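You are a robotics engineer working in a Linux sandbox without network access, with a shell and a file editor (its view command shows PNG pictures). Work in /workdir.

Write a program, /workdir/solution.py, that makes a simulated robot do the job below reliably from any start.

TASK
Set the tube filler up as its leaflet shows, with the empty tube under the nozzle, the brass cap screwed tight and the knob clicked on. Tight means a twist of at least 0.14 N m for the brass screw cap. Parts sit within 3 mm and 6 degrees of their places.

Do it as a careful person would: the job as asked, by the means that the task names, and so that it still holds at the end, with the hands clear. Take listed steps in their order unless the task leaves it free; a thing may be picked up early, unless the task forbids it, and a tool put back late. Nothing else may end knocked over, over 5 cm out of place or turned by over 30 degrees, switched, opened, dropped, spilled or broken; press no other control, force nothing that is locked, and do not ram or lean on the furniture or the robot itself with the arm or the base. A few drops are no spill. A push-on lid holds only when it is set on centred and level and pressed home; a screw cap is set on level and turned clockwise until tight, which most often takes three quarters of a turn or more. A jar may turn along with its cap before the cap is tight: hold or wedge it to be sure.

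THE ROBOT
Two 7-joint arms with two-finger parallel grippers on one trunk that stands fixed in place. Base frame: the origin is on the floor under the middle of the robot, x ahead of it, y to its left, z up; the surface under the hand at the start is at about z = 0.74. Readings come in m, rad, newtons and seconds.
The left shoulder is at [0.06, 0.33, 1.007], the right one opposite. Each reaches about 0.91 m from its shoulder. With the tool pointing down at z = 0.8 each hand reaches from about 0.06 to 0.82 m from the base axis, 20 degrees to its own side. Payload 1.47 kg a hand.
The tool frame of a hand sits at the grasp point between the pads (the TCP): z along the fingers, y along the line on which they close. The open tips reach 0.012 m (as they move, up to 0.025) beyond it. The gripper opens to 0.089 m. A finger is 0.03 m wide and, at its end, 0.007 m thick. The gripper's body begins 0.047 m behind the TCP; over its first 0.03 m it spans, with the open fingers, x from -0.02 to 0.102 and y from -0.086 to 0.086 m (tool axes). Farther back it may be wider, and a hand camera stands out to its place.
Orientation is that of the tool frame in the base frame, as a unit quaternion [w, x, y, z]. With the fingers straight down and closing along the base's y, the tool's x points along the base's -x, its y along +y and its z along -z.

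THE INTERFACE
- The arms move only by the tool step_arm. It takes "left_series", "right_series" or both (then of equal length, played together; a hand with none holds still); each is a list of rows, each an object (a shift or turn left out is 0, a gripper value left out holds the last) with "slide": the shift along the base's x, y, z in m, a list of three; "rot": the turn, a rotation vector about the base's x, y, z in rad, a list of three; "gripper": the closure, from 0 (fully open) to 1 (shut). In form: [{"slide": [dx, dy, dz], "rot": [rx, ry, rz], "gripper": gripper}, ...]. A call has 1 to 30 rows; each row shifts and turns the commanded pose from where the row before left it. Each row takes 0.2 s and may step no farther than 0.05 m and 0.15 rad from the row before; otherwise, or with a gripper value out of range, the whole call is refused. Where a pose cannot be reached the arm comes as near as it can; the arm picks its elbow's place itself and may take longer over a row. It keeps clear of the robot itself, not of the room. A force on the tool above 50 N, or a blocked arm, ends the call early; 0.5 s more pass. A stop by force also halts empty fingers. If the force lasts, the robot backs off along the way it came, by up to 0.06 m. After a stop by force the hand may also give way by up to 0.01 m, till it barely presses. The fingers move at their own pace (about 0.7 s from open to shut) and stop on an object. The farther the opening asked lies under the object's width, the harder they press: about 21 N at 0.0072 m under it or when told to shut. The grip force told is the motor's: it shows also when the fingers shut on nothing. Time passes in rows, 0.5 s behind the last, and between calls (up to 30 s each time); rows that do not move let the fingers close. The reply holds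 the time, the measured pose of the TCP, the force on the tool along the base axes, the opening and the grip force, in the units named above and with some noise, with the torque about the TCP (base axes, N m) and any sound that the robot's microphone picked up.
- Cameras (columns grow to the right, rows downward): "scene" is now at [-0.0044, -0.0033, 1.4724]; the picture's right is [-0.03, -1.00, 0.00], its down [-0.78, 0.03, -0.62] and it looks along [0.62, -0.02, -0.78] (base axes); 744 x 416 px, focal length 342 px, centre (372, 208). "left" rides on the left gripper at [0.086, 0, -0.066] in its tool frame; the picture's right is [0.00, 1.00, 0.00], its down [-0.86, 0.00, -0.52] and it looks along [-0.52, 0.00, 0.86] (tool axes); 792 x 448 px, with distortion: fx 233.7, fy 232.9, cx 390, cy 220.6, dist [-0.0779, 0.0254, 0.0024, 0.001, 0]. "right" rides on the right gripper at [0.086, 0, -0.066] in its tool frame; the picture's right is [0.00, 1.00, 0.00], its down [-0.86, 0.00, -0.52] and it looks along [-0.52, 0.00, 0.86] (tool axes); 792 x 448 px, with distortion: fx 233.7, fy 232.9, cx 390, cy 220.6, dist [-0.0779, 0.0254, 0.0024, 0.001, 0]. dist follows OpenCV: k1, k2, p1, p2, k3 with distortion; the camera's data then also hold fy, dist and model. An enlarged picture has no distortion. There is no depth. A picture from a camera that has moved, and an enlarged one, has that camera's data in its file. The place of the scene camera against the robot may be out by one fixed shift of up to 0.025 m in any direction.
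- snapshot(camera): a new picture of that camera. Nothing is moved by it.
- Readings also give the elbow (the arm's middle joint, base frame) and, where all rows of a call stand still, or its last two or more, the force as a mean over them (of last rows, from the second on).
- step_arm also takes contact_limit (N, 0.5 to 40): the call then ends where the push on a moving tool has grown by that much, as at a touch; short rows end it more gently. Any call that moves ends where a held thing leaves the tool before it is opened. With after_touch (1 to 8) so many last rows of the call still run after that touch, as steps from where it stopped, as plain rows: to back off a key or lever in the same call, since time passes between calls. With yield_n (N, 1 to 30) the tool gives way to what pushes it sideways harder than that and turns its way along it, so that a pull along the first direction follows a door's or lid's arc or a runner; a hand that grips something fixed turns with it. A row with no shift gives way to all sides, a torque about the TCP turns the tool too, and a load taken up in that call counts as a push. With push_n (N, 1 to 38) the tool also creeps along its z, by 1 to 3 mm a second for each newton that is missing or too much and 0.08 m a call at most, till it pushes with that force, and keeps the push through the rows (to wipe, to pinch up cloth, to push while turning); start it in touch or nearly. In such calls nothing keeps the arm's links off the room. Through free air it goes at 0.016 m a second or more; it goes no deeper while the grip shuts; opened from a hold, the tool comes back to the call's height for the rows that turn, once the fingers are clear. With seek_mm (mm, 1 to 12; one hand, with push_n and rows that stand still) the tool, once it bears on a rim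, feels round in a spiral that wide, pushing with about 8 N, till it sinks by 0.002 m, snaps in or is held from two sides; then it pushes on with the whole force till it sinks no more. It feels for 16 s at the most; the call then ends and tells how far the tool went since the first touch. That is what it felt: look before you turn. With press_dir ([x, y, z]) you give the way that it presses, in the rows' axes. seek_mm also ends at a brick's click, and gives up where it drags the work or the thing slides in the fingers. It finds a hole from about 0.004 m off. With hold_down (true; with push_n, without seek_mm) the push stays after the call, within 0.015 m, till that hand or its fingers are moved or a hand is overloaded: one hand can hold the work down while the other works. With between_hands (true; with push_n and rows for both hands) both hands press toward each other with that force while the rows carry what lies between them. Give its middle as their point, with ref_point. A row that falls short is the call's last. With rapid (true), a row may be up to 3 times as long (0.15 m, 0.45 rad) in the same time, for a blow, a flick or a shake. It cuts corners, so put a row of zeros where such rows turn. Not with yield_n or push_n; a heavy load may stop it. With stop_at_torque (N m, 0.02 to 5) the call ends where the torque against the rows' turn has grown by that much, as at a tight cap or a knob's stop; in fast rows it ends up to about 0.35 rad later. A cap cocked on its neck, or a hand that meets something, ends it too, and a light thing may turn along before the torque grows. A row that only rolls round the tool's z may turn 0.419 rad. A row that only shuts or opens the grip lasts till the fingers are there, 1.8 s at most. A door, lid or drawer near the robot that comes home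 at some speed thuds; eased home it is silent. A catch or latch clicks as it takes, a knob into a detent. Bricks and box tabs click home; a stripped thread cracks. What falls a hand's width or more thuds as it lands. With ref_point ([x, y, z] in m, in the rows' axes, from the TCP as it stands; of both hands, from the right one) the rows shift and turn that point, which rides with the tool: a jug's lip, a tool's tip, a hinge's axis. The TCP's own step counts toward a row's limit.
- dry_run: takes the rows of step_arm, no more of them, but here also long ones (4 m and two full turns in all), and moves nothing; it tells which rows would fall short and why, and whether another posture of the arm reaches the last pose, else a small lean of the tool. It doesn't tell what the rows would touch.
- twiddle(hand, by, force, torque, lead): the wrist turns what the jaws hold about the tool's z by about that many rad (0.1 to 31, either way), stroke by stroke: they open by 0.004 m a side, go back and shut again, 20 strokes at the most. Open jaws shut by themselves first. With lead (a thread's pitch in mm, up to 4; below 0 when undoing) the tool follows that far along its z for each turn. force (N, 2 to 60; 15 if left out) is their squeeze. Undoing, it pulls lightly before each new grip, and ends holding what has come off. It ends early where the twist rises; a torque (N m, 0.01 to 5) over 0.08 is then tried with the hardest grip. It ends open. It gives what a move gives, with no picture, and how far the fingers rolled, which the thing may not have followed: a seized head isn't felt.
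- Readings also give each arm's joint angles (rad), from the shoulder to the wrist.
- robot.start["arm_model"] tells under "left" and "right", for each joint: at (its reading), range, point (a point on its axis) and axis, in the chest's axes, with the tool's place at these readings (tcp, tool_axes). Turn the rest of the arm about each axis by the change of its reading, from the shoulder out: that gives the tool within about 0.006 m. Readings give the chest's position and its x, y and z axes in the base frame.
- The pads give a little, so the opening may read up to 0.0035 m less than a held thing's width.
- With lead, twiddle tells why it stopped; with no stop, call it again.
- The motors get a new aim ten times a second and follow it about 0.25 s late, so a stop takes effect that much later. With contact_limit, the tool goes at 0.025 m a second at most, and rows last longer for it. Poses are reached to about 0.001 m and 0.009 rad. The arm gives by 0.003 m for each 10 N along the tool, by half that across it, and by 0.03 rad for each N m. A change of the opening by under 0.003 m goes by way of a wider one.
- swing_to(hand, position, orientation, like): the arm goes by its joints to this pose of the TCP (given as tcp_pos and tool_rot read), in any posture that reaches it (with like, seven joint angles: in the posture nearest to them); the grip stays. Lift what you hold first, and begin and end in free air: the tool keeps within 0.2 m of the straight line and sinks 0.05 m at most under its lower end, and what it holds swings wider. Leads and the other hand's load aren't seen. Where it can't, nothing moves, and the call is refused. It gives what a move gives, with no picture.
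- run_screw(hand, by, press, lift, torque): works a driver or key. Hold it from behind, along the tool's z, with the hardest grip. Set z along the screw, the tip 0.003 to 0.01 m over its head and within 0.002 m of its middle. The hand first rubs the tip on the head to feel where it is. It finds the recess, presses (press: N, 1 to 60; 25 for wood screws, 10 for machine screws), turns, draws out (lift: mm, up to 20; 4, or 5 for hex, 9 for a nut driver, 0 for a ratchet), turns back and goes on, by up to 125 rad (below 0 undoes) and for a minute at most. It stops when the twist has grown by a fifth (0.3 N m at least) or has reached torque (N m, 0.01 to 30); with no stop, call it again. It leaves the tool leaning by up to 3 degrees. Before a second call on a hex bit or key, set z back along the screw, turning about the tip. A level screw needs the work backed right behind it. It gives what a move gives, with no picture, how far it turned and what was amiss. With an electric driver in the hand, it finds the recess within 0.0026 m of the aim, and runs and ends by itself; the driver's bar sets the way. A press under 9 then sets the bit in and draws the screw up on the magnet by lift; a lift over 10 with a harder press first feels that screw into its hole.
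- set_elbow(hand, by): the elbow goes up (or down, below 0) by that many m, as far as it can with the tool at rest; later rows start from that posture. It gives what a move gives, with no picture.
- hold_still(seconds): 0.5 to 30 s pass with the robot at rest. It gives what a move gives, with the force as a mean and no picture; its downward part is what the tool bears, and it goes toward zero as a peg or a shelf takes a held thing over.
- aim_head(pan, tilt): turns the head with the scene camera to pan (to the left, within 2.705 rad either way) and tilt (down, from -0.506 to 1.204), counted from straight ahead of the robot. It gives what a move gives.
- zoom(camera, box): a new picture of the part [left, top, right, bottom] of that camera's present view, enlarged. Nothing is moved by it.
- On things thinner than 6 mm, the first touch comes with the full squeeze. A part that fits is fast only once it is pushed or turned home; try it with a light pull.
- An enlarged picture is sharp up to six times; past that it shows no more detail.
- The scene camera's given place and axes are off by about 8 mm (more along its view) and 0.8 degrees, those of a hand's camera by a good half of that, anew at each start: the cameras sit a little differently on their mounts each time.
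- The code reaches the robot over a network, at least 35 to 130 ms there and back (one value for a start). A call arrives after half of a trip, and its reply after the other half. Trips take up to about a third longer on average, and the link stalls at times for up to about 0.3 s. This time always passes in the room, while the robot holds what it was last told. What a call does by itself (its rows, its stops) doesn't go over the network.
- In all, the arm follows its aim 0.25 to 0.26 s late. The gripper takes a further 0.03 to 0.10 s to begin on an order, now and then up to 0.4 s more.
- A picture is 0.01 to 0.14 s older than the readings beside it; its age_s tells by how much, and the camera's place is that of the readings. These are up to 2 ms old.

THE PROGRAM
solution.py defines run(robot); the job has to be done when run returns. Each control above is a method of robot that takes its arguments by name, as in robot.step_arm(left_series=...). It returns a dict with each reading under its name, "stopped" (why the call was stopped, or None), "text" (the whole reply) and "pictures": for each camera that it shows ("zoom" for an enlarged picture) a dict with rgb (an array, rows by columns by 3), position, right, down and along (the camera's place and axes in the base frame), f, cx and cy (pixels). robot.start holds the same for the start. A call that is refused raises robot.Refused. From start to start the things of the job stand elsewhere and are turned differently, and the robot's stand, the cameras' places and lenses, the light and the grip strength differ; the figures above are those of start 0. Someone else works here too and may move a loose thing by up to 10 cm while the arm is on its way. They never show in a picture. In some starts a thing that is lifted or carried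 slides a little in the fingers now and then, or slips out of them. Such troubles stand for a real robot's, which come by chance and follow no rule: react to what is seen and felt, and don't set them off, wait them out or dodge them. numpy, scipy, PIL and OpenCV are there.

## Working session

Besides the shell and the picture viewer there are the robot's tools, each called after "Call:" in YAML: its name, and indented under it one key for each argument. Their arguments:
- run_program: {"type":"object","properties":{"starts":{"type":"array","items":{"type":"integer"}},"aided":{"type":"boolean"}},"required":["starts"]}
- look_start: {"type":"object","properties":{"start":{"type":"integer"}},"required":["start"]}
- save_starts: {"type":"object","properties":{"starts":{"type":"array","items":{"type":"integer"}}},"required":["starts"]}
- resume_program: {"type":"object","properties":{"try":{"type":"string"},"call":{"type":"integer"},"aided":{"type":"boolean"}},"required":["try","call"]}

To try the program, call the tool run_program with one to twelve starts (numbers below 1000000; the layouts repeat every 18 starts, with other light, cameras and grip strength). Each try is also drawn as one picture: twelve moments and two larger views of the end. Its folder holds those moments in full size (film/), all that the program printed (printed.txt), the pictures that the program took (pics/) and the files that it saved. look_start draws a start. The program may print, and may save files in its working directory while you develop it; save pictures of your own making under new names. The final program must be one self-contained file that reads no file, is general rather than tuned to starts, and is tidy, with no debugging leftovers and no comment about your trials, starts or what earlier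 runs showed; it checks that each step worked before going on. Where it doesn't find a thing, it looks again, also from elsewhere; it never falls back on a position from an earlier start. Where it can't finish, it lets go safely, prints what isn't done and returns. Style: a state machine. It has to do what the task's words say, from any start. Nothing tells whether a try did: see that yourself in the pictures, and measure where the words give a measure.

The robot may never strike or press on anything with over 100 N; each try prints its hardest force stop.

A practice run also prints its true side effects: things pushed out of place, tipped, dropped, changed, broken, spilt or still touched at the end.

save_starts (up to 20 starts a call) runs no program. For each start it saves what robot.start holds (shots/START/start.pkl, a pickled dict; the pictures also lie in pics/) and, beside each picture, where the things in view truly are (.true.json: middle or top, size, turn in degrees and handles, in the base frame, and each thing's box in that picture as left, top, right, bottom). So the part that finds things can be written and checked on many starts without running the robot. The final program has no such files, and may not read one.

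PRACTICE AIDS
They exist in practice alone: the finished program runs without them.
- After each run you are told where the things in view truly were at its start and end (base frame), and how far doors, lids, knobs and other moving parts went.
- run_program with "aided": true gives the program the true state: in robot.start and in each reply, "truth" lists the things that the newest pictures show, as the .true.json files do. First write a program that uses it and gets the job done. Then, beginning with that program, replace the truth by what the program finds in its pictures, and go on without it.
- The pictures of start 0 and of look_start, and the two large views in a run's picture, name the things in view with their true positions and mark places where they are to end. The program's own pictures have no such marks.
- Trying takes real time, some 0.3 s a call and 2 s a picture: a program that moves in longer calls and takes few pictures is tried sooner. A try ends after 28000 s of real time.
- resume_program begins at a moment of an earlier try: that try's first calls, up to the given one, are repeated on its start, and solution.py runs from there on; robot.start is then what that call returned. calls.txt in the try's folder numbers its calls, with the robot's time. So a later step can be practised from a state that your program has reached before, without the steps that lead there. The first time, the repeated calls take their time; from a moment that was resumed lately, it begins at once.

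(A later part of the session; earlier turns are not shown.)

```bash
cd /workdir; ls; wc -l src/*; cat build.sh; diff -rq src dev/src_029; cat src/a_head.py
```

```text
build.sh
dev
mont.py
pics
runs
shots
solution.py
src
start0
   345 src/a_head.py
   313 src/b_vision.py
   250 src/c_motion.py
   462 src/d_plan.py
   824 src/e_job.py
  2194 total
#!/bin/bash
cd /workdir; cat src/[a-z]_*.py "$@" > solution.py; python3 -c "import ast;ast.parse(open('solution.py').read())"
"""Sets the tube filler up as its leaflet shows.

The order is: socket, tube, yoke, nozzle, barrel, piston, screw cap, knob. Things are found by
matching their outlines to the edges in the pictures, and the cameras are calibrated on the
filler's base. A state machine (Job) takes each part from finding it to checking it in its place.
A pose is a pair (position, rotation matrix) in the base frame; shapes are given in mm.
"""
from collections import Counter
from dataclasses import dataclass, field
from functools import lru_cache
from itertools import product

import cv2
import numpy as np
from scipy import ndimage
from scipy.spatial import cKDTree
from scipy.spatial.transform import Rotation

MM = 1e-3
UP = np.array([0.0, 0.0, 1.0])
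TABLE_Z = 0.74
WORK_AREA = (0.22, 0.90), (-0.50, 0.56)
MAPPED_WIDTH = 0.62
SIDE = {"left": 1, "right": -1}
WRIST = 0.247
FOREARM_RADIUS = 0.11
FULL_GAP = 0.089
HOVER = 16 * MM
SQUEEZE = 9 * MM
CAP_TORQUE = 0.22
THREAD_PITCH_MM = 2.0


# ---------------------------------------------------------------- geometry

def turn(vector):
    return cv2.Rodrigues(np.asarray(vector, float))[0]


def spin(angle):
    return turn(UP * angle)


def rotvec(matrix):
    return Rotation.from_matrix(matrix).as_rotvec()


def unit(v):
    v = np.asarray(v, float)
    return v / (np.linalg.norm(v, axis=-1, keepdims=True) + 1e-12)


def length(v):
    return float(np.linalg.norm(v))


def ramp(x, zero, one):
    return np.clip((x - zero) / (one - zero), 0, 1)


def compose(a, b):
    return a[0] + a[1] @ b[0], a[1] @ b[1]


def invert(a):
    return -a[1].T @ a[0], a[1].T


def shifted(pose, by):
    return pose[0] + by, pose[1]


def turned(pose, by, pivot):
    return pivot + turn(by) @ (pose[0] - pivot), turn(by) @ pose[1]


def between(a, b, t):
    return a[0] + (b[0] - a[0]) * t, a[1] @ turn(rotvec(a[1].T @ b[1]) * t)


def placed(points, pose):
    return points @ pose[1].T + pose[0]


def angle_between(a, b):
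    return float(np.arccos(np.clip(a @ b, -1, 1)))


def tilt_of(pose):
    return angle_between(pose[1][:, 2], UP)


def yaw_of(matrix):
    return float(np.arctan2(matrix[1, 0], matrix[0, 0]))


def wrap(angle):
    return (angle + np.pi) % (2 * np.pi) - np.pi


DOWN = np.diag([-1.0, 1.0, -1.0])
HAND_CAMERA = np.array([0.086, 0.0, -0.066]), turn([0, -0.5463, 0]) @ spin(np.pi / 2)


class Lathe:
    """A turned solid: its outline (r, z) from the foot up, and further circles on its faces.

    The outline's corners listed in faint show no usable edge."""

    def __init__(self, outline, marks=(), at=(0, 0), faint=()):
        self.r, self.z = np.array(outline, float).T * MM
        self.z = self.z + np.arange(len(self.z)) * 1e-9
        self.circles = np.array([c for i, c in enumerate(outline) if i not in faint] + list(marks)) * MM
        self.at = np.array([at[0], at[1], 0]) * MM
        self.low = self.at + (-self.r.max(), -self.r.max(), self.z[0])
        self.high = self.at + (self.r.max(), self.r.max(), self.z[-1])

    def inside(self, points, grow):
        p = points - self.at
        radii = [np.interp(p[..., 2] + s * grow, self.z, self.r, left=-1, right=-1) for s in (1, -1)]
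        radius = np.minimum(*radii) if grow < 0 else np.maximum(*radii)
        return np.hypot(p[..., 0], p[..., 1]) < radius + grow

    def edges(self, eye, n):
        """Points and tangents of the circles, and of the contour as seen from eye."""
        eye = eye - self.at
        a = np.arange(n) * 2 * np.pi / n
        ring = np.c_[np.cos(a), np.sin(a), 0 * a]
        points, tangents, valid = [], [], []
        for r, z in self.circles:
            every = 1 if r > 8 * MM else 2
            points.append(r * ring[::every] + UP * z)
            tangents.append(np.cross(UP, ring[::every]))
            valid.append(np.ones(len(points[-1]), bool))
        for r0, z0, r1, z1 in zip(self.r, self.z, self.r[1:], self.z[1:]):
            count = int(min(z1 - z0, 0.06) / 0.1 * n)
            c = (r0 + (r1 - r0) / (z1 - z0) * (eye[2] - z0)) / max(np.hypot(eye[0], eye[1]), 1e-6)
            for s in (1, -1) if count else ():
                b = np.arctan2(eye[1], eye[0]) + s * np.arccos(np.clip(c, -1, 1))
                p0, p1 = (np.array([r * np.cos(b), r * np.sin(b), z]) for r, z in ((r0, z0), (r1, z1)))
                points.append(p0 + (np.arange(count)[:, None] + 0.5) / count * (p1 - p0))
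                tangents.append(np.tile(unit(p1 - p0), (count, 1)))
                valid.append(np.full(count, abs(c) < 1))
        return np.vstack(points) + self.at, np.vstack(tangents), np.concatenate(valid)

    def skin(self):
        """Points all over the surface, a few mm apart."""
        r, z = np.r_[0, self.r, 0], np.r_[self.z[0], self.z, self.z[-1]]
        rings = []
        for i in range(len(r) - 1):
            for t in np.arange(0, 1, 4 * MM / max(np.hypot(r[i + 1] - r[i], z[i + 1] - z[i]), 4 * MM)):
                radius = r[i] + t * (r[i + 1] - r[i])
                a = np.linspace(0, 2 * np.pi, int(radius * 1800) + 1, endpoint=False)
                rings.append(np.c_[radius * np.cos(a), radius * np.sin(a), 0 * a + z[i] + t * (z[i + 1] - z[i])])
        return np.vstack(rings) + self.at


class Block:
    """A box between two corners, with circles (x, y, r) on its top."""

    def __init__(self, low, high, marks=(), foot_shows=True):
        self.low, self.high = np.minimum(low, high) * MM, np.maximum(low, high) * MM
        self.marks = np.array(marks, float).reshape(-1, 3) * MM
        self.levels = (self.high[2], self.low[2]) if foot_shows else (self.high[2],)
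        self.corners = np.array(list(product(*zip(self.low, self.high))))

    def inside(self, points, grow):
        return np.all((points > self.low - grow) & (points < self.high + grow), axis=-1)

    def distance(self, points):
        d = np.maximum(self.low - points, points - self.high)
        return np.linalg.norm(np.maximum(d, 0), axis=-1) + np.minimum(d.max(axis=-1), 0)

    def edges(self, eye, n):
        points, tangents = [], []
        t = np.linspace(0.06, 0.94, n // 2)
        for z in self.levels:
            for i in (0, 1):
                for side in (self.low, self.high):
                    p = np.full((len(t), 3), z)
                    p[:, i] = self.low[i] + t * (self.high[i] - self.low[i])
                    p[:, 1 - i] = side[1 - i]
                    points.append(p)
                    tangents.append(np.tile(np.eye(3)[i], (len(t), 1)))
        a = np.arange(n // 2) * 4 * np.pi / n
        for x, y, r in self.marks:
            points.append(np.c_[x + r * np.cos(a), y + r * np.sin(a), self.high[2] + 0 * a])
            tangents.append(np.c_[-np.sin(a), np.cos(a), 0 * a])
        points = np.vstack(points)
        return points, np.vstack(tangents), np.ones(len(points), bool)

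    def skin(self):
        axes = [np.linspace(a, b, int((b - a) / (4 * MM)) + 2) for a, b in zip(self.low, self.high)]
        points = np.stack(np.meshgrid(*axes), -1).reshape(-1, 3)
        return points[~self.inside(points, -1e-6)]


def edges(solids, pose, eye, n):
    p, R = pose
    points, tangents, valid = (np.concatenate(x) for x in zip(*(s.edges((eye - p) @ R, n) for s in solids)))
    return points @ R.T + p, tangents @ R.T, valid


SIGHT_STEPS = np.r_[np.arange(0.5, 8, 0.5), np.arange(8, 260, 3.0)] * MM


def hidden(points, eye, solids, pose, grow):
    """Which points lie behind these solids, as seen from eye."""
    p, R = pose
    points, eye = (points - p) @ R, (eye - p) @ R
    toward, far = unit(eye - points), np.linalg.norm(eye - points, axis=1, keepdims=True)
    out = np.zeros(len(points), bool)
    for solid in solids:
        aside = np.linalg.norm(np.cross((solid.low + solid.high) / 2 - points, toward), axis=1)
        near = ~out & (aside < length(solid.high - solid.low) / 2 + MM)
        rays = points[near, None] + toward[near, None] * np.minimum(SIGHT_STEPS, far[near] - 0.005)[..., None]
        out[near] = solid.inside(rays, grow).any(axis=1)
    return out


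def finger_reach(gap):
    """How far the finger tips lie beyond the TCP at this opening."""
    return float(np.interp(gap / MM, [10, 32, 46, 56, 70, 89], [25.1, 24.7, 23.4, 22.0, 18.8, 12.0])) * MM


@lru_cache(maxsize=64)
def fingers(gap):
    """The two fingers with their links, in the tool frame."""
    y, tip = gap / 2 / MM, finger_reach(gap) / MM
    return [Block((-x, s * y0, tip - z0), (x, s * y1, tip - z1)) for s in (1, -1) for x, y0, y1, z0, z1 in (
        (15, y, y + 7, 7, 0), (15, y, y + 13, 42, 7), (10, y, y + 22, 56, 40), (8, y, y + 43, 92, 52))]


HAND_BODY = [Block((-22, -50, -100), (22, 50, -47)), Block((-36, -50, -160), (36, 50, -100)),
             Block((-42, -42, -300), (42, 42, -160)), Block((-56, -18, -135), (-22, 18, -82))]
CAMERA_BODY = [Block((22, -16, -108), (118, 16, -58)), Block((25, -8, -140), (90, 8, -85))]


# ---------------------------------------------------------------- the kit

@dataclass(eq=False)
class Thing:
    """A shape, with z up from its foot. For the parts to be fitted, in mm and degrees:

    width: across the grip; grips: heights of the points that the fingers may pinch, the best first;
    bites: how far the finger tips may reach past that point;
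    entry, seat: height of the foot above the base's foot where it can first touch, and when home;
    ledge: the least height above its seat at which it can hang on an edge;
    rests: the tilts at which it lies steadily on the bench;
    coloured: the heights between which it shows its colour."""
    name: str
    colour: str
    solids: list
    width: float = 0
    grips: tuple = ()
    bites: tuple = ()
    entry: float = 0
    seat: float = 0
    ledge: float = 0
    rests: tuple = (0,)
    coloured: tuple = (0, np.inf)
    skin: np.ndarray = field(init=False)
    core: np.ndarray = field(init=False)

    def __post_init__(self):
        for size in ("width", "grips", "bites", "entry", "seat", "ledge", "coloured"):
            setattr(self, size, np.multiply(getattr(self, size), MM))
        self.rests = np.radians(self.rests)
        self.skin = np.vstack([s.skin() for s in self.solids])
        self.box = Block(self.skin.min(0) / MM, self.skin.max(0) / MM)
        self.height = float(self.skin[:, 2].max())
        self.radius = float(np.linalg.norm(self.skin[:, :2], axis=1).max())
        self.round = isinstance(self.solids[0], Lathe)
        points = np.random.default_rng(0).uniform(self.skin.min(0), self.skin.max(0), (4000, 3))
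        points = points[(points[:, 2] > self.coloured[0]) & (points[:, 2] < self.coloured[1])]
        self.core = points[self.solids[0].inside(points, -1.5 * MM)][:24]

    def middle(self, pose):
        return placed(UP * self.height / 2, pose)

    def lowest(self, pose):
        return float(placed(self.skin, pose)[:, 2].min())

    def holds(self, points, pose, grow):
        """Which of the points lie inside the thing."""
        points = placed(points, invert(pose))
        return np.any([solid.inside(points, grow) for solid in self.solids], axis=0)

    def distance(self, points, pose):
        """How far the nearest of the points is from the box or cylinder round the thing, if within 3 cm."""
        points = placed(points, invert(pose))
        points = points[self.box.inside(points, 0.03)]
        if self.round:
            points = np.c_[np.hypot(points[:, 0], points[:, 1]), 0 * points[:, 1], points[:, 2]]
        return self.box.distance(points).min(initial=0.03)

    def upended(self, pose):
        return compose(pose, (UP * self.height, turn([np.pi, 0, 0])))

    def resting(self, R, level):
        """The pose with this rotation that rests on a level, with the middle over x = y = 0."""
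        return UP * (level - (self.skin @ R[2]).min()) - R[:, 2] * (1, 1, 0) * self.height / 2, R

    def stances(self, level, tilts):
        """The resting poses at these tilts, turned every way that makes a difference."""
        turns = [(tilt, yaw) for tilt in tilts for yaw in (
            np.arange(0, 2 * np.pi if self is RACK else np.pi, 0.1) if not self.round
            else np.arange(0, 2 * np.pi, np.pi / 12) if np.sin(tilt) > 0.1 else [0])]
        return [self.resting(spin(yaw) @ turn([0, tilt, 0]), level) for tilt, yaw in turns]


POSTS = [Lathe([(7, 12), (7, 108), (4, 108), (4, 119), (3, 120)], at=(0, y), faint=(0, 2, 3)) for y in (55, -55)]
BASE = Thing("base", "red", [Block((-49.8, -79.8, 0), (49.8, 79.8, 11.7), foot_shows=False),
                             Lathe([(21.7, 12), (21.7, 20)], [(16.7, 20)], faint=(0,)), *POSTS])
BOLT_HEADS = np.vstack([Lathe([(6, 12), (6, 15)], at=at).skin() for at in product((38, -38), (68, -68))])
RACK = Thing("rack", "wood", [Block((-21.8, -57.8, 0), (21.8, 57.8, 33.6), [(0, -28, 12.8), (0, 32, 11)])])
BATTENS = Thing("battens", "wood", [Block((-28, 32, 0), (28, 40, 12)), Block((-28, -40, 0), (28, -32, 12)),
                                    Block((-5, -32, 0), (5, 32, 4))])
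SOCKET = Thing("tube socket", "black", [Lathe([(15, 0), (16, 1), (16, 40.8), (15, 42)], [(11.1, 42)], faint=(0,))],
               width=32, grips=(29, 12), bites=(11, 6, 2), entry=20, seat=14, ledge=5.6, rests=(0, 90, 180))
TUBE = Thing("empty tube", "pale", [Lathe(
    [(7.2, 0), (7.2, 11), (6, 12), (10, 15.7), (10, 82)], [(10, 32.7), (10, 58.1), (10, 68.8)], faint=(1, 2))],
    width=20, grips=(62, 74, 45, 27), bites=(13, 5, 0), entry=56, seat=19, ledge=20, rests=(90,), coloured=(17, 57))
YOKE = Thing("yoke", "red", [Block((-24, -68, 0), (24, 68, 8), [(0, 55, 4.5), (0, -55, 4.5), (0, 0, 12.5)])],
             width=48, grips=(4,), bites=(10, 2.4), entry=120, seat=108, ledge=6)
NOZZLE = Thing("brass nozzle", "brass", [Lathe(
    [(3, 0), (4.5, 14), (12, 18.5), (12, 26), (26, 26), (26, 32), (19.65, 32), (19.65, 39.3), (18.3, 40.6)],
    faint=(1, 3))], width=52, grips=(29,), bites=(10, 5, 2), entry=116, seat=90, ledge=7, rests=(48.5, 90, 180))
BARREL = Thing("steel barrel", "pale", [Lathe([(23, 0), (23, 62)], [(20.4, 62), (20.4, 0)])],
               width=46, grips=(36, 50, 14), bites=(12, 5), entry=131, seat=122, ledge=7, rests=(0, 90, 180))
PISTON = Thing("piston", "pale", [Lathe(
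    [(18.6, 0), (19.6, 1), (19.6, 13), (18.6, 14), (6, 14), (6, 81), (4.8, 82)], faint=(0, 3))],
    width=12, grips=(70, 45), bites=(13, 5, 0), entry=184, seat=130.7, ledge=30, rests=(0, 101.3))
CAP = Thing("brass screw cap", "brass", [Lathe(
    [(27.8, 0), (27.8, 13.8), (26.9, 14.9)], [(6.4, 14.9), (23.5, 0)], faint=(1,))],
    width=56, grips=(7.5,), bites=(5, 2), entry=213, seat=178.7, ledge=5.3, rests=(0, 90, 180))
KNOB = Thing("palm knob", "black", [Lathe(
    [(11, 0), (11, 7.2), (18, 12), (18, 20.9), (15, 24)], [(6.2, 0)], faint=(1,))],
    width=36, grips=(13,), bites=(7.5, 2), entry=213, seat=201, ledge=5, rests=(0, 59.7, 90, 180))
PARTS = [SOCKET, TUBE, YOKE, NOZZLE, BARREL, PISTON, CAP, KNOB]
RACK_HOLES = [(np.array([0, y, 4]) * MM, np.eye(3)) for y in (32, -28)]
YOKE_STAND = 12 * MM
CAP_TIGHT = 174.6 * MM
BORE_RADIUS = 11.1 * MM
THREAD_RIDGES = 52 * MM, 60.5 * MM, 2.5 * MM
```

```bash
cd /workdir; cat src/e_job.py | head -520
```

```text
# ---------------------------------------------------------------- the job

SEEN = 0.38
CLEARLY_SEEN = 0.52
GOOD_PUSH = 8
MAX_SETBACKS = 18


def parked(hand):
    return np.array([0.28, 0.52 * SIDE[hand], 1.02]), spin(SIDE[hand] * np.pi / 2) @ DOWN


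def overlap(a, pose_a, b, pose_b):
    """Whether a good share of thing a would be inside thing b."""
    return b.holds(placed(a.core, pose_a), pose_b, 3 * MM).mean() > 0.3


def clashes(thing, pose, others):
    return any(overlap(thing, pose, *other) or overlap(*other, thing, pose)
               for other in others if other[0] not in (thing, BATTENS))


class Job:
    """The state machine. Each state is a method that returns the next state, or None at the end."""

    def __init__(self, robot):
        self.body = Body(robot)
        self.room = Room(self.body)
        self.calibrated = {}
        self.bench_box = None
        self.earlier_view = None
        self.earlier_places = {}
        self.last_view = None
        self.fitted = []
        self.upset = set()
        self.cap_turned = 0.0
        self.cap_tight = False
        self.knob_clicked = False
        self.part = None
        self.in_the_way = None
        self.leads = None
        self.pushes = []
        self.grasp = None
        self.goal = None
        self.failed_grasps = []
        self.failed_state = None
        self.setbacks = Counter()

    def run(self):
        state = self.find_base
        while state:
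            try:
                state = state()
            except Trouble as trouble:
                print(f"{state.__name__}: {trouble}")
                self.failed_state = state
                state = self.recover if self.may_retry() else self.give_up

    def may_retry(self):
        """Counts a setback with the present part; tells whether to go on."""
        self.setbacks[self.part] += 1
        return self.setbacks[self.part] < MAX_SETBACKS

    # ---- states: getting ready

    def find_base(self):
        for hand in SIDE:
            self.body.swing(hand, parked(hand))
        for pan, tilt in ((0, 0.92), (0.35, 0.92), (-0.35, 0.92), (0, 0.7), (0, 1.1)):
            self.body.aim_head(pan, tilt)
            corners = list(product((0.25, 0.88), (-0.42, 0.48), (TABLE_Z, TABLE_Z + 0.06)))
            self.bench_box = self.body.framing("scene", corners, 0)
            view = self.overview()
            found = search(view, BASE, BASE.stances(TABLE_Z, [0]), WORK_AREA, keep=2)
            if found and found[0][0] > 0.35:
                self.room.where[BASE] = found[0][1]
                self.locate(view, [RACK, *PARTS])
                return self.calibrate
        raise Trouble("the filler's base is not to be seen")

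    def calibrate(self):
        """Finds how the cameras sit on their mounts, from pictures of the base."""
        body, room = self.body, self.room
        for hand in SIDE:
            if hand not in self.calibrated:
                self.calibrated[hand] = self.calibrate_hand(hand)
        left, right = self.calibrated.values()
        if length(left[0] - right[0]) > 1.5 * MM:
            self.calibrated = {}
            raise Trouble("the hand cameras disagree on the base's place")
        base = room.where[BASE] = (left[0] + right[0]) / 2, right[1]
        view = self.overview()
        found = search(view, BASE, [(UP * TABLE_Z, base[1])], around(base[0], 0.07), keep=1)
        if not found or found[0][0] < 0.3:
            raise Trouble("the head camera does not show the base")
        body.mounts["scene"][:3] += (base[0] - found[0][1][0]) @ view.R
        view.remount(body.mounts["scene"])
        self.locate(view, [RACK, *PARTS])
        if YOKE in room.where:
            room.where[BATTENS] = shifted(room.where[YOKE], -UP * YOKE_STAND)
        self.earlier_view, self.earlier_places = view, dict(room.where)
        return self.choose

    # ---- states: finding and taking a part

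    def choose(self):
        """Takes up the leaflet's next step."""
        if CAP in self.fitted and not self.cap_tight:
            return self.tighten
        part = self.in_the_way or next((p for p in PARTS if p not in self.fitted), None)
        if part is not self.part:
            self.part, self.failed_grasps = part, []
        return self.survey if part else self.finish

    def survey(self):
        """Looks whether the loose things still stand where they stood."""
        room, view = self.room, self.overview()
        self.locate(view, [thing for thing in (RACK, *PARTS) if thing not in (TUBE, *self.fitted, *self.upset)
                           and not self.still_there(view, thing)])
        room.clutter = clutter(view, room.where)
        if self.part not in room.where:
            return self.look_for
        if self.part in self.upset:
            return self.study
        self.earlier_view, self.earlier_places = view, dict(room.where)
        return self.examine

    def examine(self):
        """Looks from above the planned grasp whether the part stands as expected."""
        body, room, part = self.body, self.room, self.part
        believed = room.where[part]
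        grasp = self.best_grasp()
        if not grasp:
            return self.study
        body.grip(grasp.hand, grasp.opening)
        self.go(grasp.hand, backed_off(grasp.tool))
        pose = self.confirm(body.look(grasp.hand, placed(part.skin[::7], believed), 0.025), believed)
        if pose:
            room.where[part] = pose
            self.grasp = room.approach(grasp.hand, part, invert(grasp.held), room.cloud(part))
            return self.take if self.grasp else self.plan_grasp
        self.locate(self.overview(), [RACK if part is TUBE else part])
        if length(room.where.setdefault(part, believed)[0] - believed[0]) > 0.015:
            return self.examine if self.may_retry() else self.give_up
        return self.study

    def look_for(self):
        """Takes up the next place where the missing part may lie."""
        self.room.where.pop(self.part, None)
        self.leads = self.leads or self.likely_places()
        pose = next(self.leads, None)
        if pose is None:
            self.leads = None
            self.setbacks[self.part] += MAX_SETBACKS // 3
            raise Trouble(f"the {self.part.name} is nowhere to be seen")
        self.room.where[self.part] = pose
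        return self.study

    def study(self):
        """Looks at the part from two sides, to tell how it lies."""
        body, room, part = self.body, self.room, self.part
        self.upset.add(part)
        believed, views = room.where[part], []
        points = placed(part.skin[::15], believed)
        for hand, tool in room.outlooks(points, 0.17, part):
            self.go(hand, tool)
            if body.gap(hand) < FULL_GAP - 5 * MM:
                body.grip(hand, FULL_GAP)
            views.append(body.look(hand, points, 0.035))
        pose = self.recognise(views, believed) if views else None
        if pose is None:
            return self.look_for
        room.where[part] = pose
        if length(part.middle(pose) - part.middle(believed)) > 0.05 and self.may_retry():
            return self.study
        self.leads = None
        room.clutter = clutter(self.last_view, room.where)
        if self.in_place(pose) and (part is not KNOB or self.knob_clicked):
            return self.accept
        return self.plan_grasp

    def plan_grasp(self):
        room, part = self.room, self.part
        self.grasp = self.best_grasp()
        if not self.grasp:
            bulky = clutter(self.last_view, room.where, 2500)
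            room.clutter = bulky[np.linalg.norm(bulky - part.middle(room.where[part]), axis=1) > 0.06]
            self.grasp = self.best_grasp()
        return self.take if self.grasp else self.make_room

    def make_room(self):
        """Where the fingers cannot get round the part: picks a push for it, or a loose neighbour to set aside."""
        room, part = self.room, self.part
        if self.may_retry() and part is not self.in_the_way:
            push = room.plan_push(part, self.pushes)
            if not push or push.merit < GOOD_PUSH:
                loose = room.neighbours(part, [p for p in PARTS if p not in self.fitted and p not in self.upset])
                self.in_the_way = next((p for p in loose if room.plan(p, [], to_fit=False)), None)
                if self.in_the_way:
                    return self.choose
            if push:
                self.pushes.append(push)
                return self.push_free
        self.setbacks[part] += 2
        raise Trouble(f"there is no way to get at the {part.name}")

    def push_free(self):
        """Pushes the part into the open with the shut fingers."""
        body, room, part, push = self.body, self.room, self.part, self.pushes[-1]
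        hand, over = push.hand, backed_off(push.first)
        body.grip(hand, 0)
        self.go(hand, over)
        if body.feel(hand, between(push.first, over, 0.4), 4) or body.feel(hand, push.first, 4):
            raise Trouble(f"something is in the way behind the {part.name}")
        body.feel(hand, push.last, 8)
        share = max(1 - body.miss(hand, push.last) / length(push.shift), 0)
        room.where[part] = shifted(room.where[part], push.shift * share)
        body.feel(hand, backed_off(shifted(body.pose(hand), -unit(push.shift) * 3 * MM)), 8)
        self.let_go(hand)
        return self.study

    def take(self):
        """Grasps the part and lifts it clear of what it stands on or in."""
        body, room, part, grasp = self.body, self.room, self.part, self.grasp
        self.failed_grasps.append(grasp.tool[1])
        self.reach_round(part, grasp)
        self.upset.add(part)
        body.grip(grasp.hand, part.width - SQUEEZE)
        body.rest()
        if not body.grips(grasp.hand, part):
            raise Trouble(f"the fingers did not close on the {part.name}")
        self.failed_grasps.pop()
        self.knob_clicked = False
        tool, pose = body.pose(grasp.hand), room.where.pop(part)
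        held = compose(invert(tool), pose)
        grasp.taken = grasp.held = shifted(held, pinched(part, held) * (0, -1, 0))
        grasp.tool = tool
        body.carried[grasp.hand] = part
        on_filler = length((pose[0] - room.where[BASE][0])[:2]) < 0.015
        rise = max(TABLE_Z + part.entry + 0.01 - pose[0][2], 0.01) if on_filler else 0.04
        grasp.lifted = room.raised(grasp.hand, tool, body.joints(grasp.hand), tool[0][2] + rise)[0]
        if not on_filler and room.passage(grasp.hand, line(tool, grasp.lifted), room.cloud(), None) < -MM:
            grasp.lifted = backed_off(tool)
        if body.feel(grasp.hand, grasp.lifted, 15):
            self.failed_grasps.append(tool[1])
            raise Trouble(f"the {part.name} does not come free")
        return self.put_aside if part is self.in_the_way else self.carry

    # ---- states: fitting a part

    def carry(self):
        """Brings the part over its place, and looks how it sits in the fingers."""
        room, part, grasp = self.room, self.part, self.grasp
        for _ in range(3):
            fitting = room.fitting(grasp.hand, part, grasp.held)
            if not fitting:
                return self.put_aside
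            over = shifted(fitting[1], UP * (part.entry - part.seat + HOVER))
            self.go(grasp.hand, compose(over, invert(grasp.held)))
            before = grasp.held
            self.goal = shifted(fitting[1], self.sight())
            if length(grasp.held[1] - before[1]) < 0.08:
                return self.insert
        raise Trouble(f"the {part.name} keeps turning in the fingers")

    def insert(self):
        """Lowers the part till it rests in its place; where it does not go in, feels round for the opening."""
        body, part, hand = self.body, self.part, self.grasp.hand
        body.heard = ""
        for radius in (1.6 * MM, 3 * MM):
            aim = self.goal
            beside = [shifted(aim, spin(k * np.pi / 3) @ (radius, 0, 0)) for k in range(6)]
            if self.probe(aim) or self.seek(radius) or any(self.probe(goal) for goal in beside):
                return self.press_on if part is KNOB else self.release
            body.feel(hand, self.tool_at(part.entry - part.seat + HOVER), 15)
            self.goal = shifted((self.room.seat(part)[0], aim[1]), self.sight())
            self.expect_level()
        self.failed_grasps.append(self.grasp.tool[1])
        raise Trouble(f"the {part.name} does not go into its place")

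    def press_on(self):
        """Makes sure of the knob: by its click, or else by the piston coming along on a light pull."""
        body, hand = self.body, self.grasp.hand
        for force in (8, 16, 25):
            if not body.clicked():
                body.rows(hand, [{}] * 8, push_n=force, press_dir=[0, 0, -1])
            if body.clicked():
                self.knob_clicked = True
            else:
                body.feel(hand, self.tool_at(0.008), 10)
                fast = body.weight(hand) > 0.7
                self.knob_clicked = self.lower() and fast
            if self.knob_clicked:
                return self.release
        raise Trouble("the knob does not click on")

    def release(self):
        """Lets go, and looks whether the part stays in its place."""
        body, room, part, hand = self.body, self.room, self.part, self.grasp.hand
        room.where[part] = self.goal
        self.let_go(hand)
        view = body.look(hand, placed(part.skin[::7], self.goal), 0.02)
        others = room.blockers(part)
        pose = settle([view], part, self.goal, [2 * MM] * 3 + [0.02, 0.02, 0.02 * (not part.round)], 2 * MM, others)
        seen = score(view, part, pose, others) > 0.3 and right_way_round(view, part, pose, others) > -0.7
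        return self.accept if seen and self.in_place(pose) else self.study

    def accept(self):
        self.room.where[self.part] = self.room.seat(self.part)
        self.fitted.append(self.part)
        self.park_both()
        return self.choose

    def put_aside(self):
        """Rests the part on a free spot, as upright as this grasp allows, or else where it was; to take it anew."""
        body, room, part, grasp = self.body, self.room, self.part, self.grasp
        staging = room.staging(grasp.hand, part, grasp.held, part.rests)
        if staging:
            room.used_spots.append(part.middle(staging[1]) * (1, 1, 0))
            self.go(grasp.hand, compose(shifted(staging[1], UP * 0.03), invert(grasp.held)))
            self.sight()
            tool = compose(staging[1], invert(grasp.held))
        else:
            self.go(grasp.hand, grasp.lifted)
            tool = grasp.tool
        body.feel(grasp.hand, shifted(tool, -UP * 0.01), 3)
        room.where[part] = compose(body.pose(grasp.hand), grasp.held)
        self.let_go(grasp.hand)
        if part is self.in_the_way:
            self.in_the_way = None
            return self.choose
        return self.study if self.may_retry() else self.give_up

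    def tighten(self):
        """Screws the cap tight while the other hand keeps the barrel from turning along."""
        body, room = self.body, self.room
        self.fitted.remove(CAP)
        pair = room.cap_grasps()
        if not pair:
            raise Trouble("the hands cannot both get at the barrel and the cap")
        hold, screw = pair
        self.reach_round(BARREL, hold, look=False)
        body.grip(hold.hand, BARREL.width - SQUEEZE)
        body.rest()
        if not body.grips(hold.hand, BARREL):
            raise Trouble("the fingers did not close on the barrel")
        self.reach_round(CAP, screw, look=False)
        stops = 0
        for _ in range(7):
            reply = body.call("twiddle", hand=screw.hand, by=5.0, force=20, torque=CAP_TORQUE, lead=THREAD_PITCH_MM)
            self.cap_turned += reply["fingers rolled"]
            stops = stops + 1 if "torque asked" in (reply["stopped"] or "") else 0
            if stops == 2:
                break
        view = body.look(screw.hand, placed(CAP.skin[::7], room.where[CAP]), 0.012)
        halfway = shifted(room.where[BASE], UP * (CAP_TIGHT + CAP.seat) / 2)
        seen = settle([view], CAP, halfway, [MM, MM, 3 * MM, 0, 0, 0], 3 * MM, room.blockers(CAP))
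        sunk = room.seat(CAP)[0][2] - seen[0][2]
        room.where[CAP] = shifted(room.seat(CAP), -UP * sunk)
        fed = self.cap_turned / (2 * np.pi) * THREAD_PITCH_MM * MM
        self.cap_tight = stops == 2 and (sunk + fed) / 2 > 0.6 * (CAP.seat - CAP_TIGHT)
        if stops == 2 and not self.cap_tight:
            body.call("twiddle", hand=screw.hand, by=-self.cap_turned - 0.5, force=30, lead=-THREAD_PITCH_MM)
        for hand in (screw.hand, hold.hand):
            self.let_go(hand)
            self.park(hand)
        if not self.cap_tight:
            self.cap_turned = 0.0
            raise Trouble("the cap did not come tight on its seat")
        self.fitted.append(CAP)
        return self.choose

    # ---- states: ending

    def recover(self):
        """Gets the hands empty and clear, to go on from there."""
        if self.failed_state in (self.study, self.look_for):
            self.room.where.pop(self.part, None)
        if self.body.carried and self.failed_state not in (self.take, self.put_aside, self.recover):
            return self.put_aside
        if BASE not in self.room.where:
            return self.find_base
        self.in_the_way = None
        for hand in self.steepest_first():
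            self.clear(hand)
        return self.choose if self.part else self.calibrate

    def give_up(self):
        for hand in self.steepest_first():
            try:
                self.clear(hand)
            except Trouble as trouble:
                print(f"clearing the {hand} hand: {trouble}")
        undone = [f"fitting the {part.name}" for part in PARTS if part not in self.fitted]
        print("Not done:", ", ".join(undone + ["tightening the cap"] * (not self.cap_tight)))

    def finish(self):
        print("Done: all parts are fitted, the cap is tight and the knob is clicked on.")

    # ---- seeing things

    def overview(self):
        """A picture of the bench from the head camera, with the arms out of the way."""
        self.park_both()
        self.last_view = self.body.zoom("scene", self.bench_box)
        return self.last_view

    def calibrate_hand(self, hand):
        """Sets the hand camera's mount from three views of the base; returns the base's pose."""
        body, room = self.body, self.room
        body.mounts[hand] = np.zeros(6)
        views, sightings = [], []
        for yaw, lean in ((0.3, 0), (1.9, 0.3), (3.1, 0), (1.1, 0.15), (2.5, 0.15), (-0.6, 0)):
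            base = room.where[BASE]
            tool = room.vantage(hand, base[0] + UP * 0.04, 0.225, SIDE[hand] * yaw, lean) if len(views) < 3 else None
            if tool is None:
                continue
            self.go(hand, tool)
            view = body.look(hand, placed(BASE.skin[::20], base), 0.02 if views or self.calibrated else 0.04)
            stances = [(UP * (TABLE_Z + dz), base[1] @ spin(angle))
                       for angle in (-0.04, 0, 0.04) for dz in np.linspace(-0.024, 0.024, 9)]
            poses = [settle([view], BASE, pose, [3 * MM] * 3 + [0.01] * 3, 4 * MM)
                     for _, pose in search(view, BASE, stances, around(base[0], 0.05), keep=2)]
            pose = max(poses, key=lambda p: score(view, BASE, p), default=None)
            if pose and score(view, BASE, pose) > CLEARLY_SEEN:
                views.append(view)
                sightings.append(pose[0])
                room.where[BASE] = pose[0] * (1, 1, 0) + UP * TABLE_Z, spin(yaw_of(pose[1]))
        if len(views) < 3:
            raise Trouble(f"the {hand} camera shows too little of the base")
        rows = np.vstack([np.c_[-view.R, np.eye(3)[:, :2]] for view in views])
        rough = np.linalg.lstsq(rows, np.ravel(sightings - UP * TABLE_Z), rcond=None)[0]

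        def scene(x):
            for view in views:
                view.remount(x[:6])
            return [(view, BASE, (np.r_[x[6:8], TABLE_Z], spin(x[8])), ()) for view in views]

        x = fit(scene, np.r_[rough[:3], 0, 0, 0, rough[3:], yaw_of(room.where[BASE][1])],
                [3 * MM] * 3 + [0.01] * 3 + [3 * MM, 3 * MM, 0.02], [8, 6, 5, 4, 3, 3, 2, 2, 1.5, 1.5])
        if min(score(*item) for item in scene(x)) < CLEARLY_SEEN:
            raise Trouble(f"the {hand} camera's views of the base do not agree")
        body.mounts[hand] = x[:6]
        return scene(x)[0][2]

    def may_be_at(self, view, thing, pose):
        """Whether the thing stood about there earlier, or the head camera sees a change or nothing of the place."""
        earlier = self.earlier_places.get(thing)
        if earlier is None or length(thing.middle(pose) - thing.middle(earlier)) < 0.03:
            return True
        points = placed(thing.core, pose)
        changed = view.sample(view.changed_since(self.earlier_view), view.project(points)[None])[0] > 0
        return np.mean(changed | view.blocked(points, self.room.blockers(thing))) > 0.4

    def locate(self, view, things):
        """Finds these things standing upright, so that no two claim the same spot."""
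        room, options = self.room, {}
        for thing in things:
            room.where.pop(thing, None)
        for thing in things:
            if thing is not TUBE:
                stances = thing.stances(TABLE_Z + YOKE_STAND * (thing is YOKE), [0])
                others = [(t, pose) for t, pose in room.where.items() if t is not TUBE]
                options[thing] = [f for f in search(view, thing, stances, WORK_AREA, blockers=room.blockers())
                                  if f[0] > SEEN and not clashes(thing, f[1], others)
                                  and self.may_be_at(view, thing, f[1])]
        best = 0, {}
        clearest_first = sorted(options, key=lambda thing: -sum(f[0] for f in options[thing][:1]))
        for order in (list(options), list(options)[::-1], clearest_first):
            total, chosen = 0, {}
            for thing in order:
                for fit_score, pose in options[thing]:
                    if not clashes(thing, pose, chosen.items()):
                        total, chosen[thing] = total + fit_score, pose
                        break
            best = max(best, (total, chosen), key=lambda b: b[0])
        room.where.update(best[1])
        if RACK in best[1] and TUBE not in self.upset:
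            room.where[TUBE] = compose(room.where[RACK], RACK_HOLES[0])

    def still_there(self, view, thing):
        """Whether the picture shows the thing where it stood, or cannot tell."""
        if thing not in self.room.where:
            return False
        pose, others = self.room.where[thing], self.room.blockers(thing)
        if view.blocked(placed(thing.skin[::15], pose), others).mean() > 0.4:
            return True
        return scores(view, thing, pose, lattice(*around((0, 0), 9 * MM), MM), MM, others).max() > 0.33

    def perches(self):
        """Where the part may have dropped into something: its place on the filler, or a hole of the rack."""
        holes = RACK_HOLES if self.part is TUBE and RACK in self.room.where else []
        return [self.room.seat(self.part)] + [compose(self.room.where[RACK], hole) for hole in holes]

    def matches(self, view, areas, least):
        """Poses of the part that fit this picture, however it lies, the best first."""
        room, part = self.room, self.part
        others, tilts = room.blockers(), {0, *part.rests}
        places = [(area, TABLE_Z) for area in areas] + [
            (around(pose[0], min(thing.radius + 0.005, 0.07)), pose[0][2] + thing.solids[0].high[2])
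            for thing, pose in room.where.items() if not thing.round or thing in self.fitted[-1:]]
        found = [f for area, level in places
                 for f in search(view, part, part.stances(level, tilts), area, blockers=others)
                 if not clashes(part, f[1], room.where.items()) and part.middle(f[1])[0] > WORK_AREA[0][0]]
        play = lattice(*around((0, 0), 4 * MM), MM)
        found += [(scores(view, part, pose, play, MM, others).max() + 0.1, pose) for pose in self.perches()]
        return [pose for fit_score, pose in sorted(found, key=lambda f: -f[0])
                if fit_score > least and self.may_be_at(self.last_view, part, pose)]

    def changes(self, view):
        """The spots where the picture has changed, but for the part's earlier place; the largest first."""
        vacated = view.covered_by([item for item in self.earlier_places.items() if item[0] is self.part])
        _, _, stats, middles = cv2.connectedComponentsWithStats(view.changed_since(self.earlier_view) * (1 - vacated))
        sizes = stats[:, cv2.CC_STAT_AREA]
        spots = view.on_plane(middles[[i for i in np.argsort(-sizes) if i and sizes[i] > 120]], TABLE_Z + 0.015)
        clear_of_arms = spots[:, 0] > 0.2 + 0.2 * abs(spots[:, 1])
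        return list(spots[clear_of_arms] * (1, 1, 0))
```

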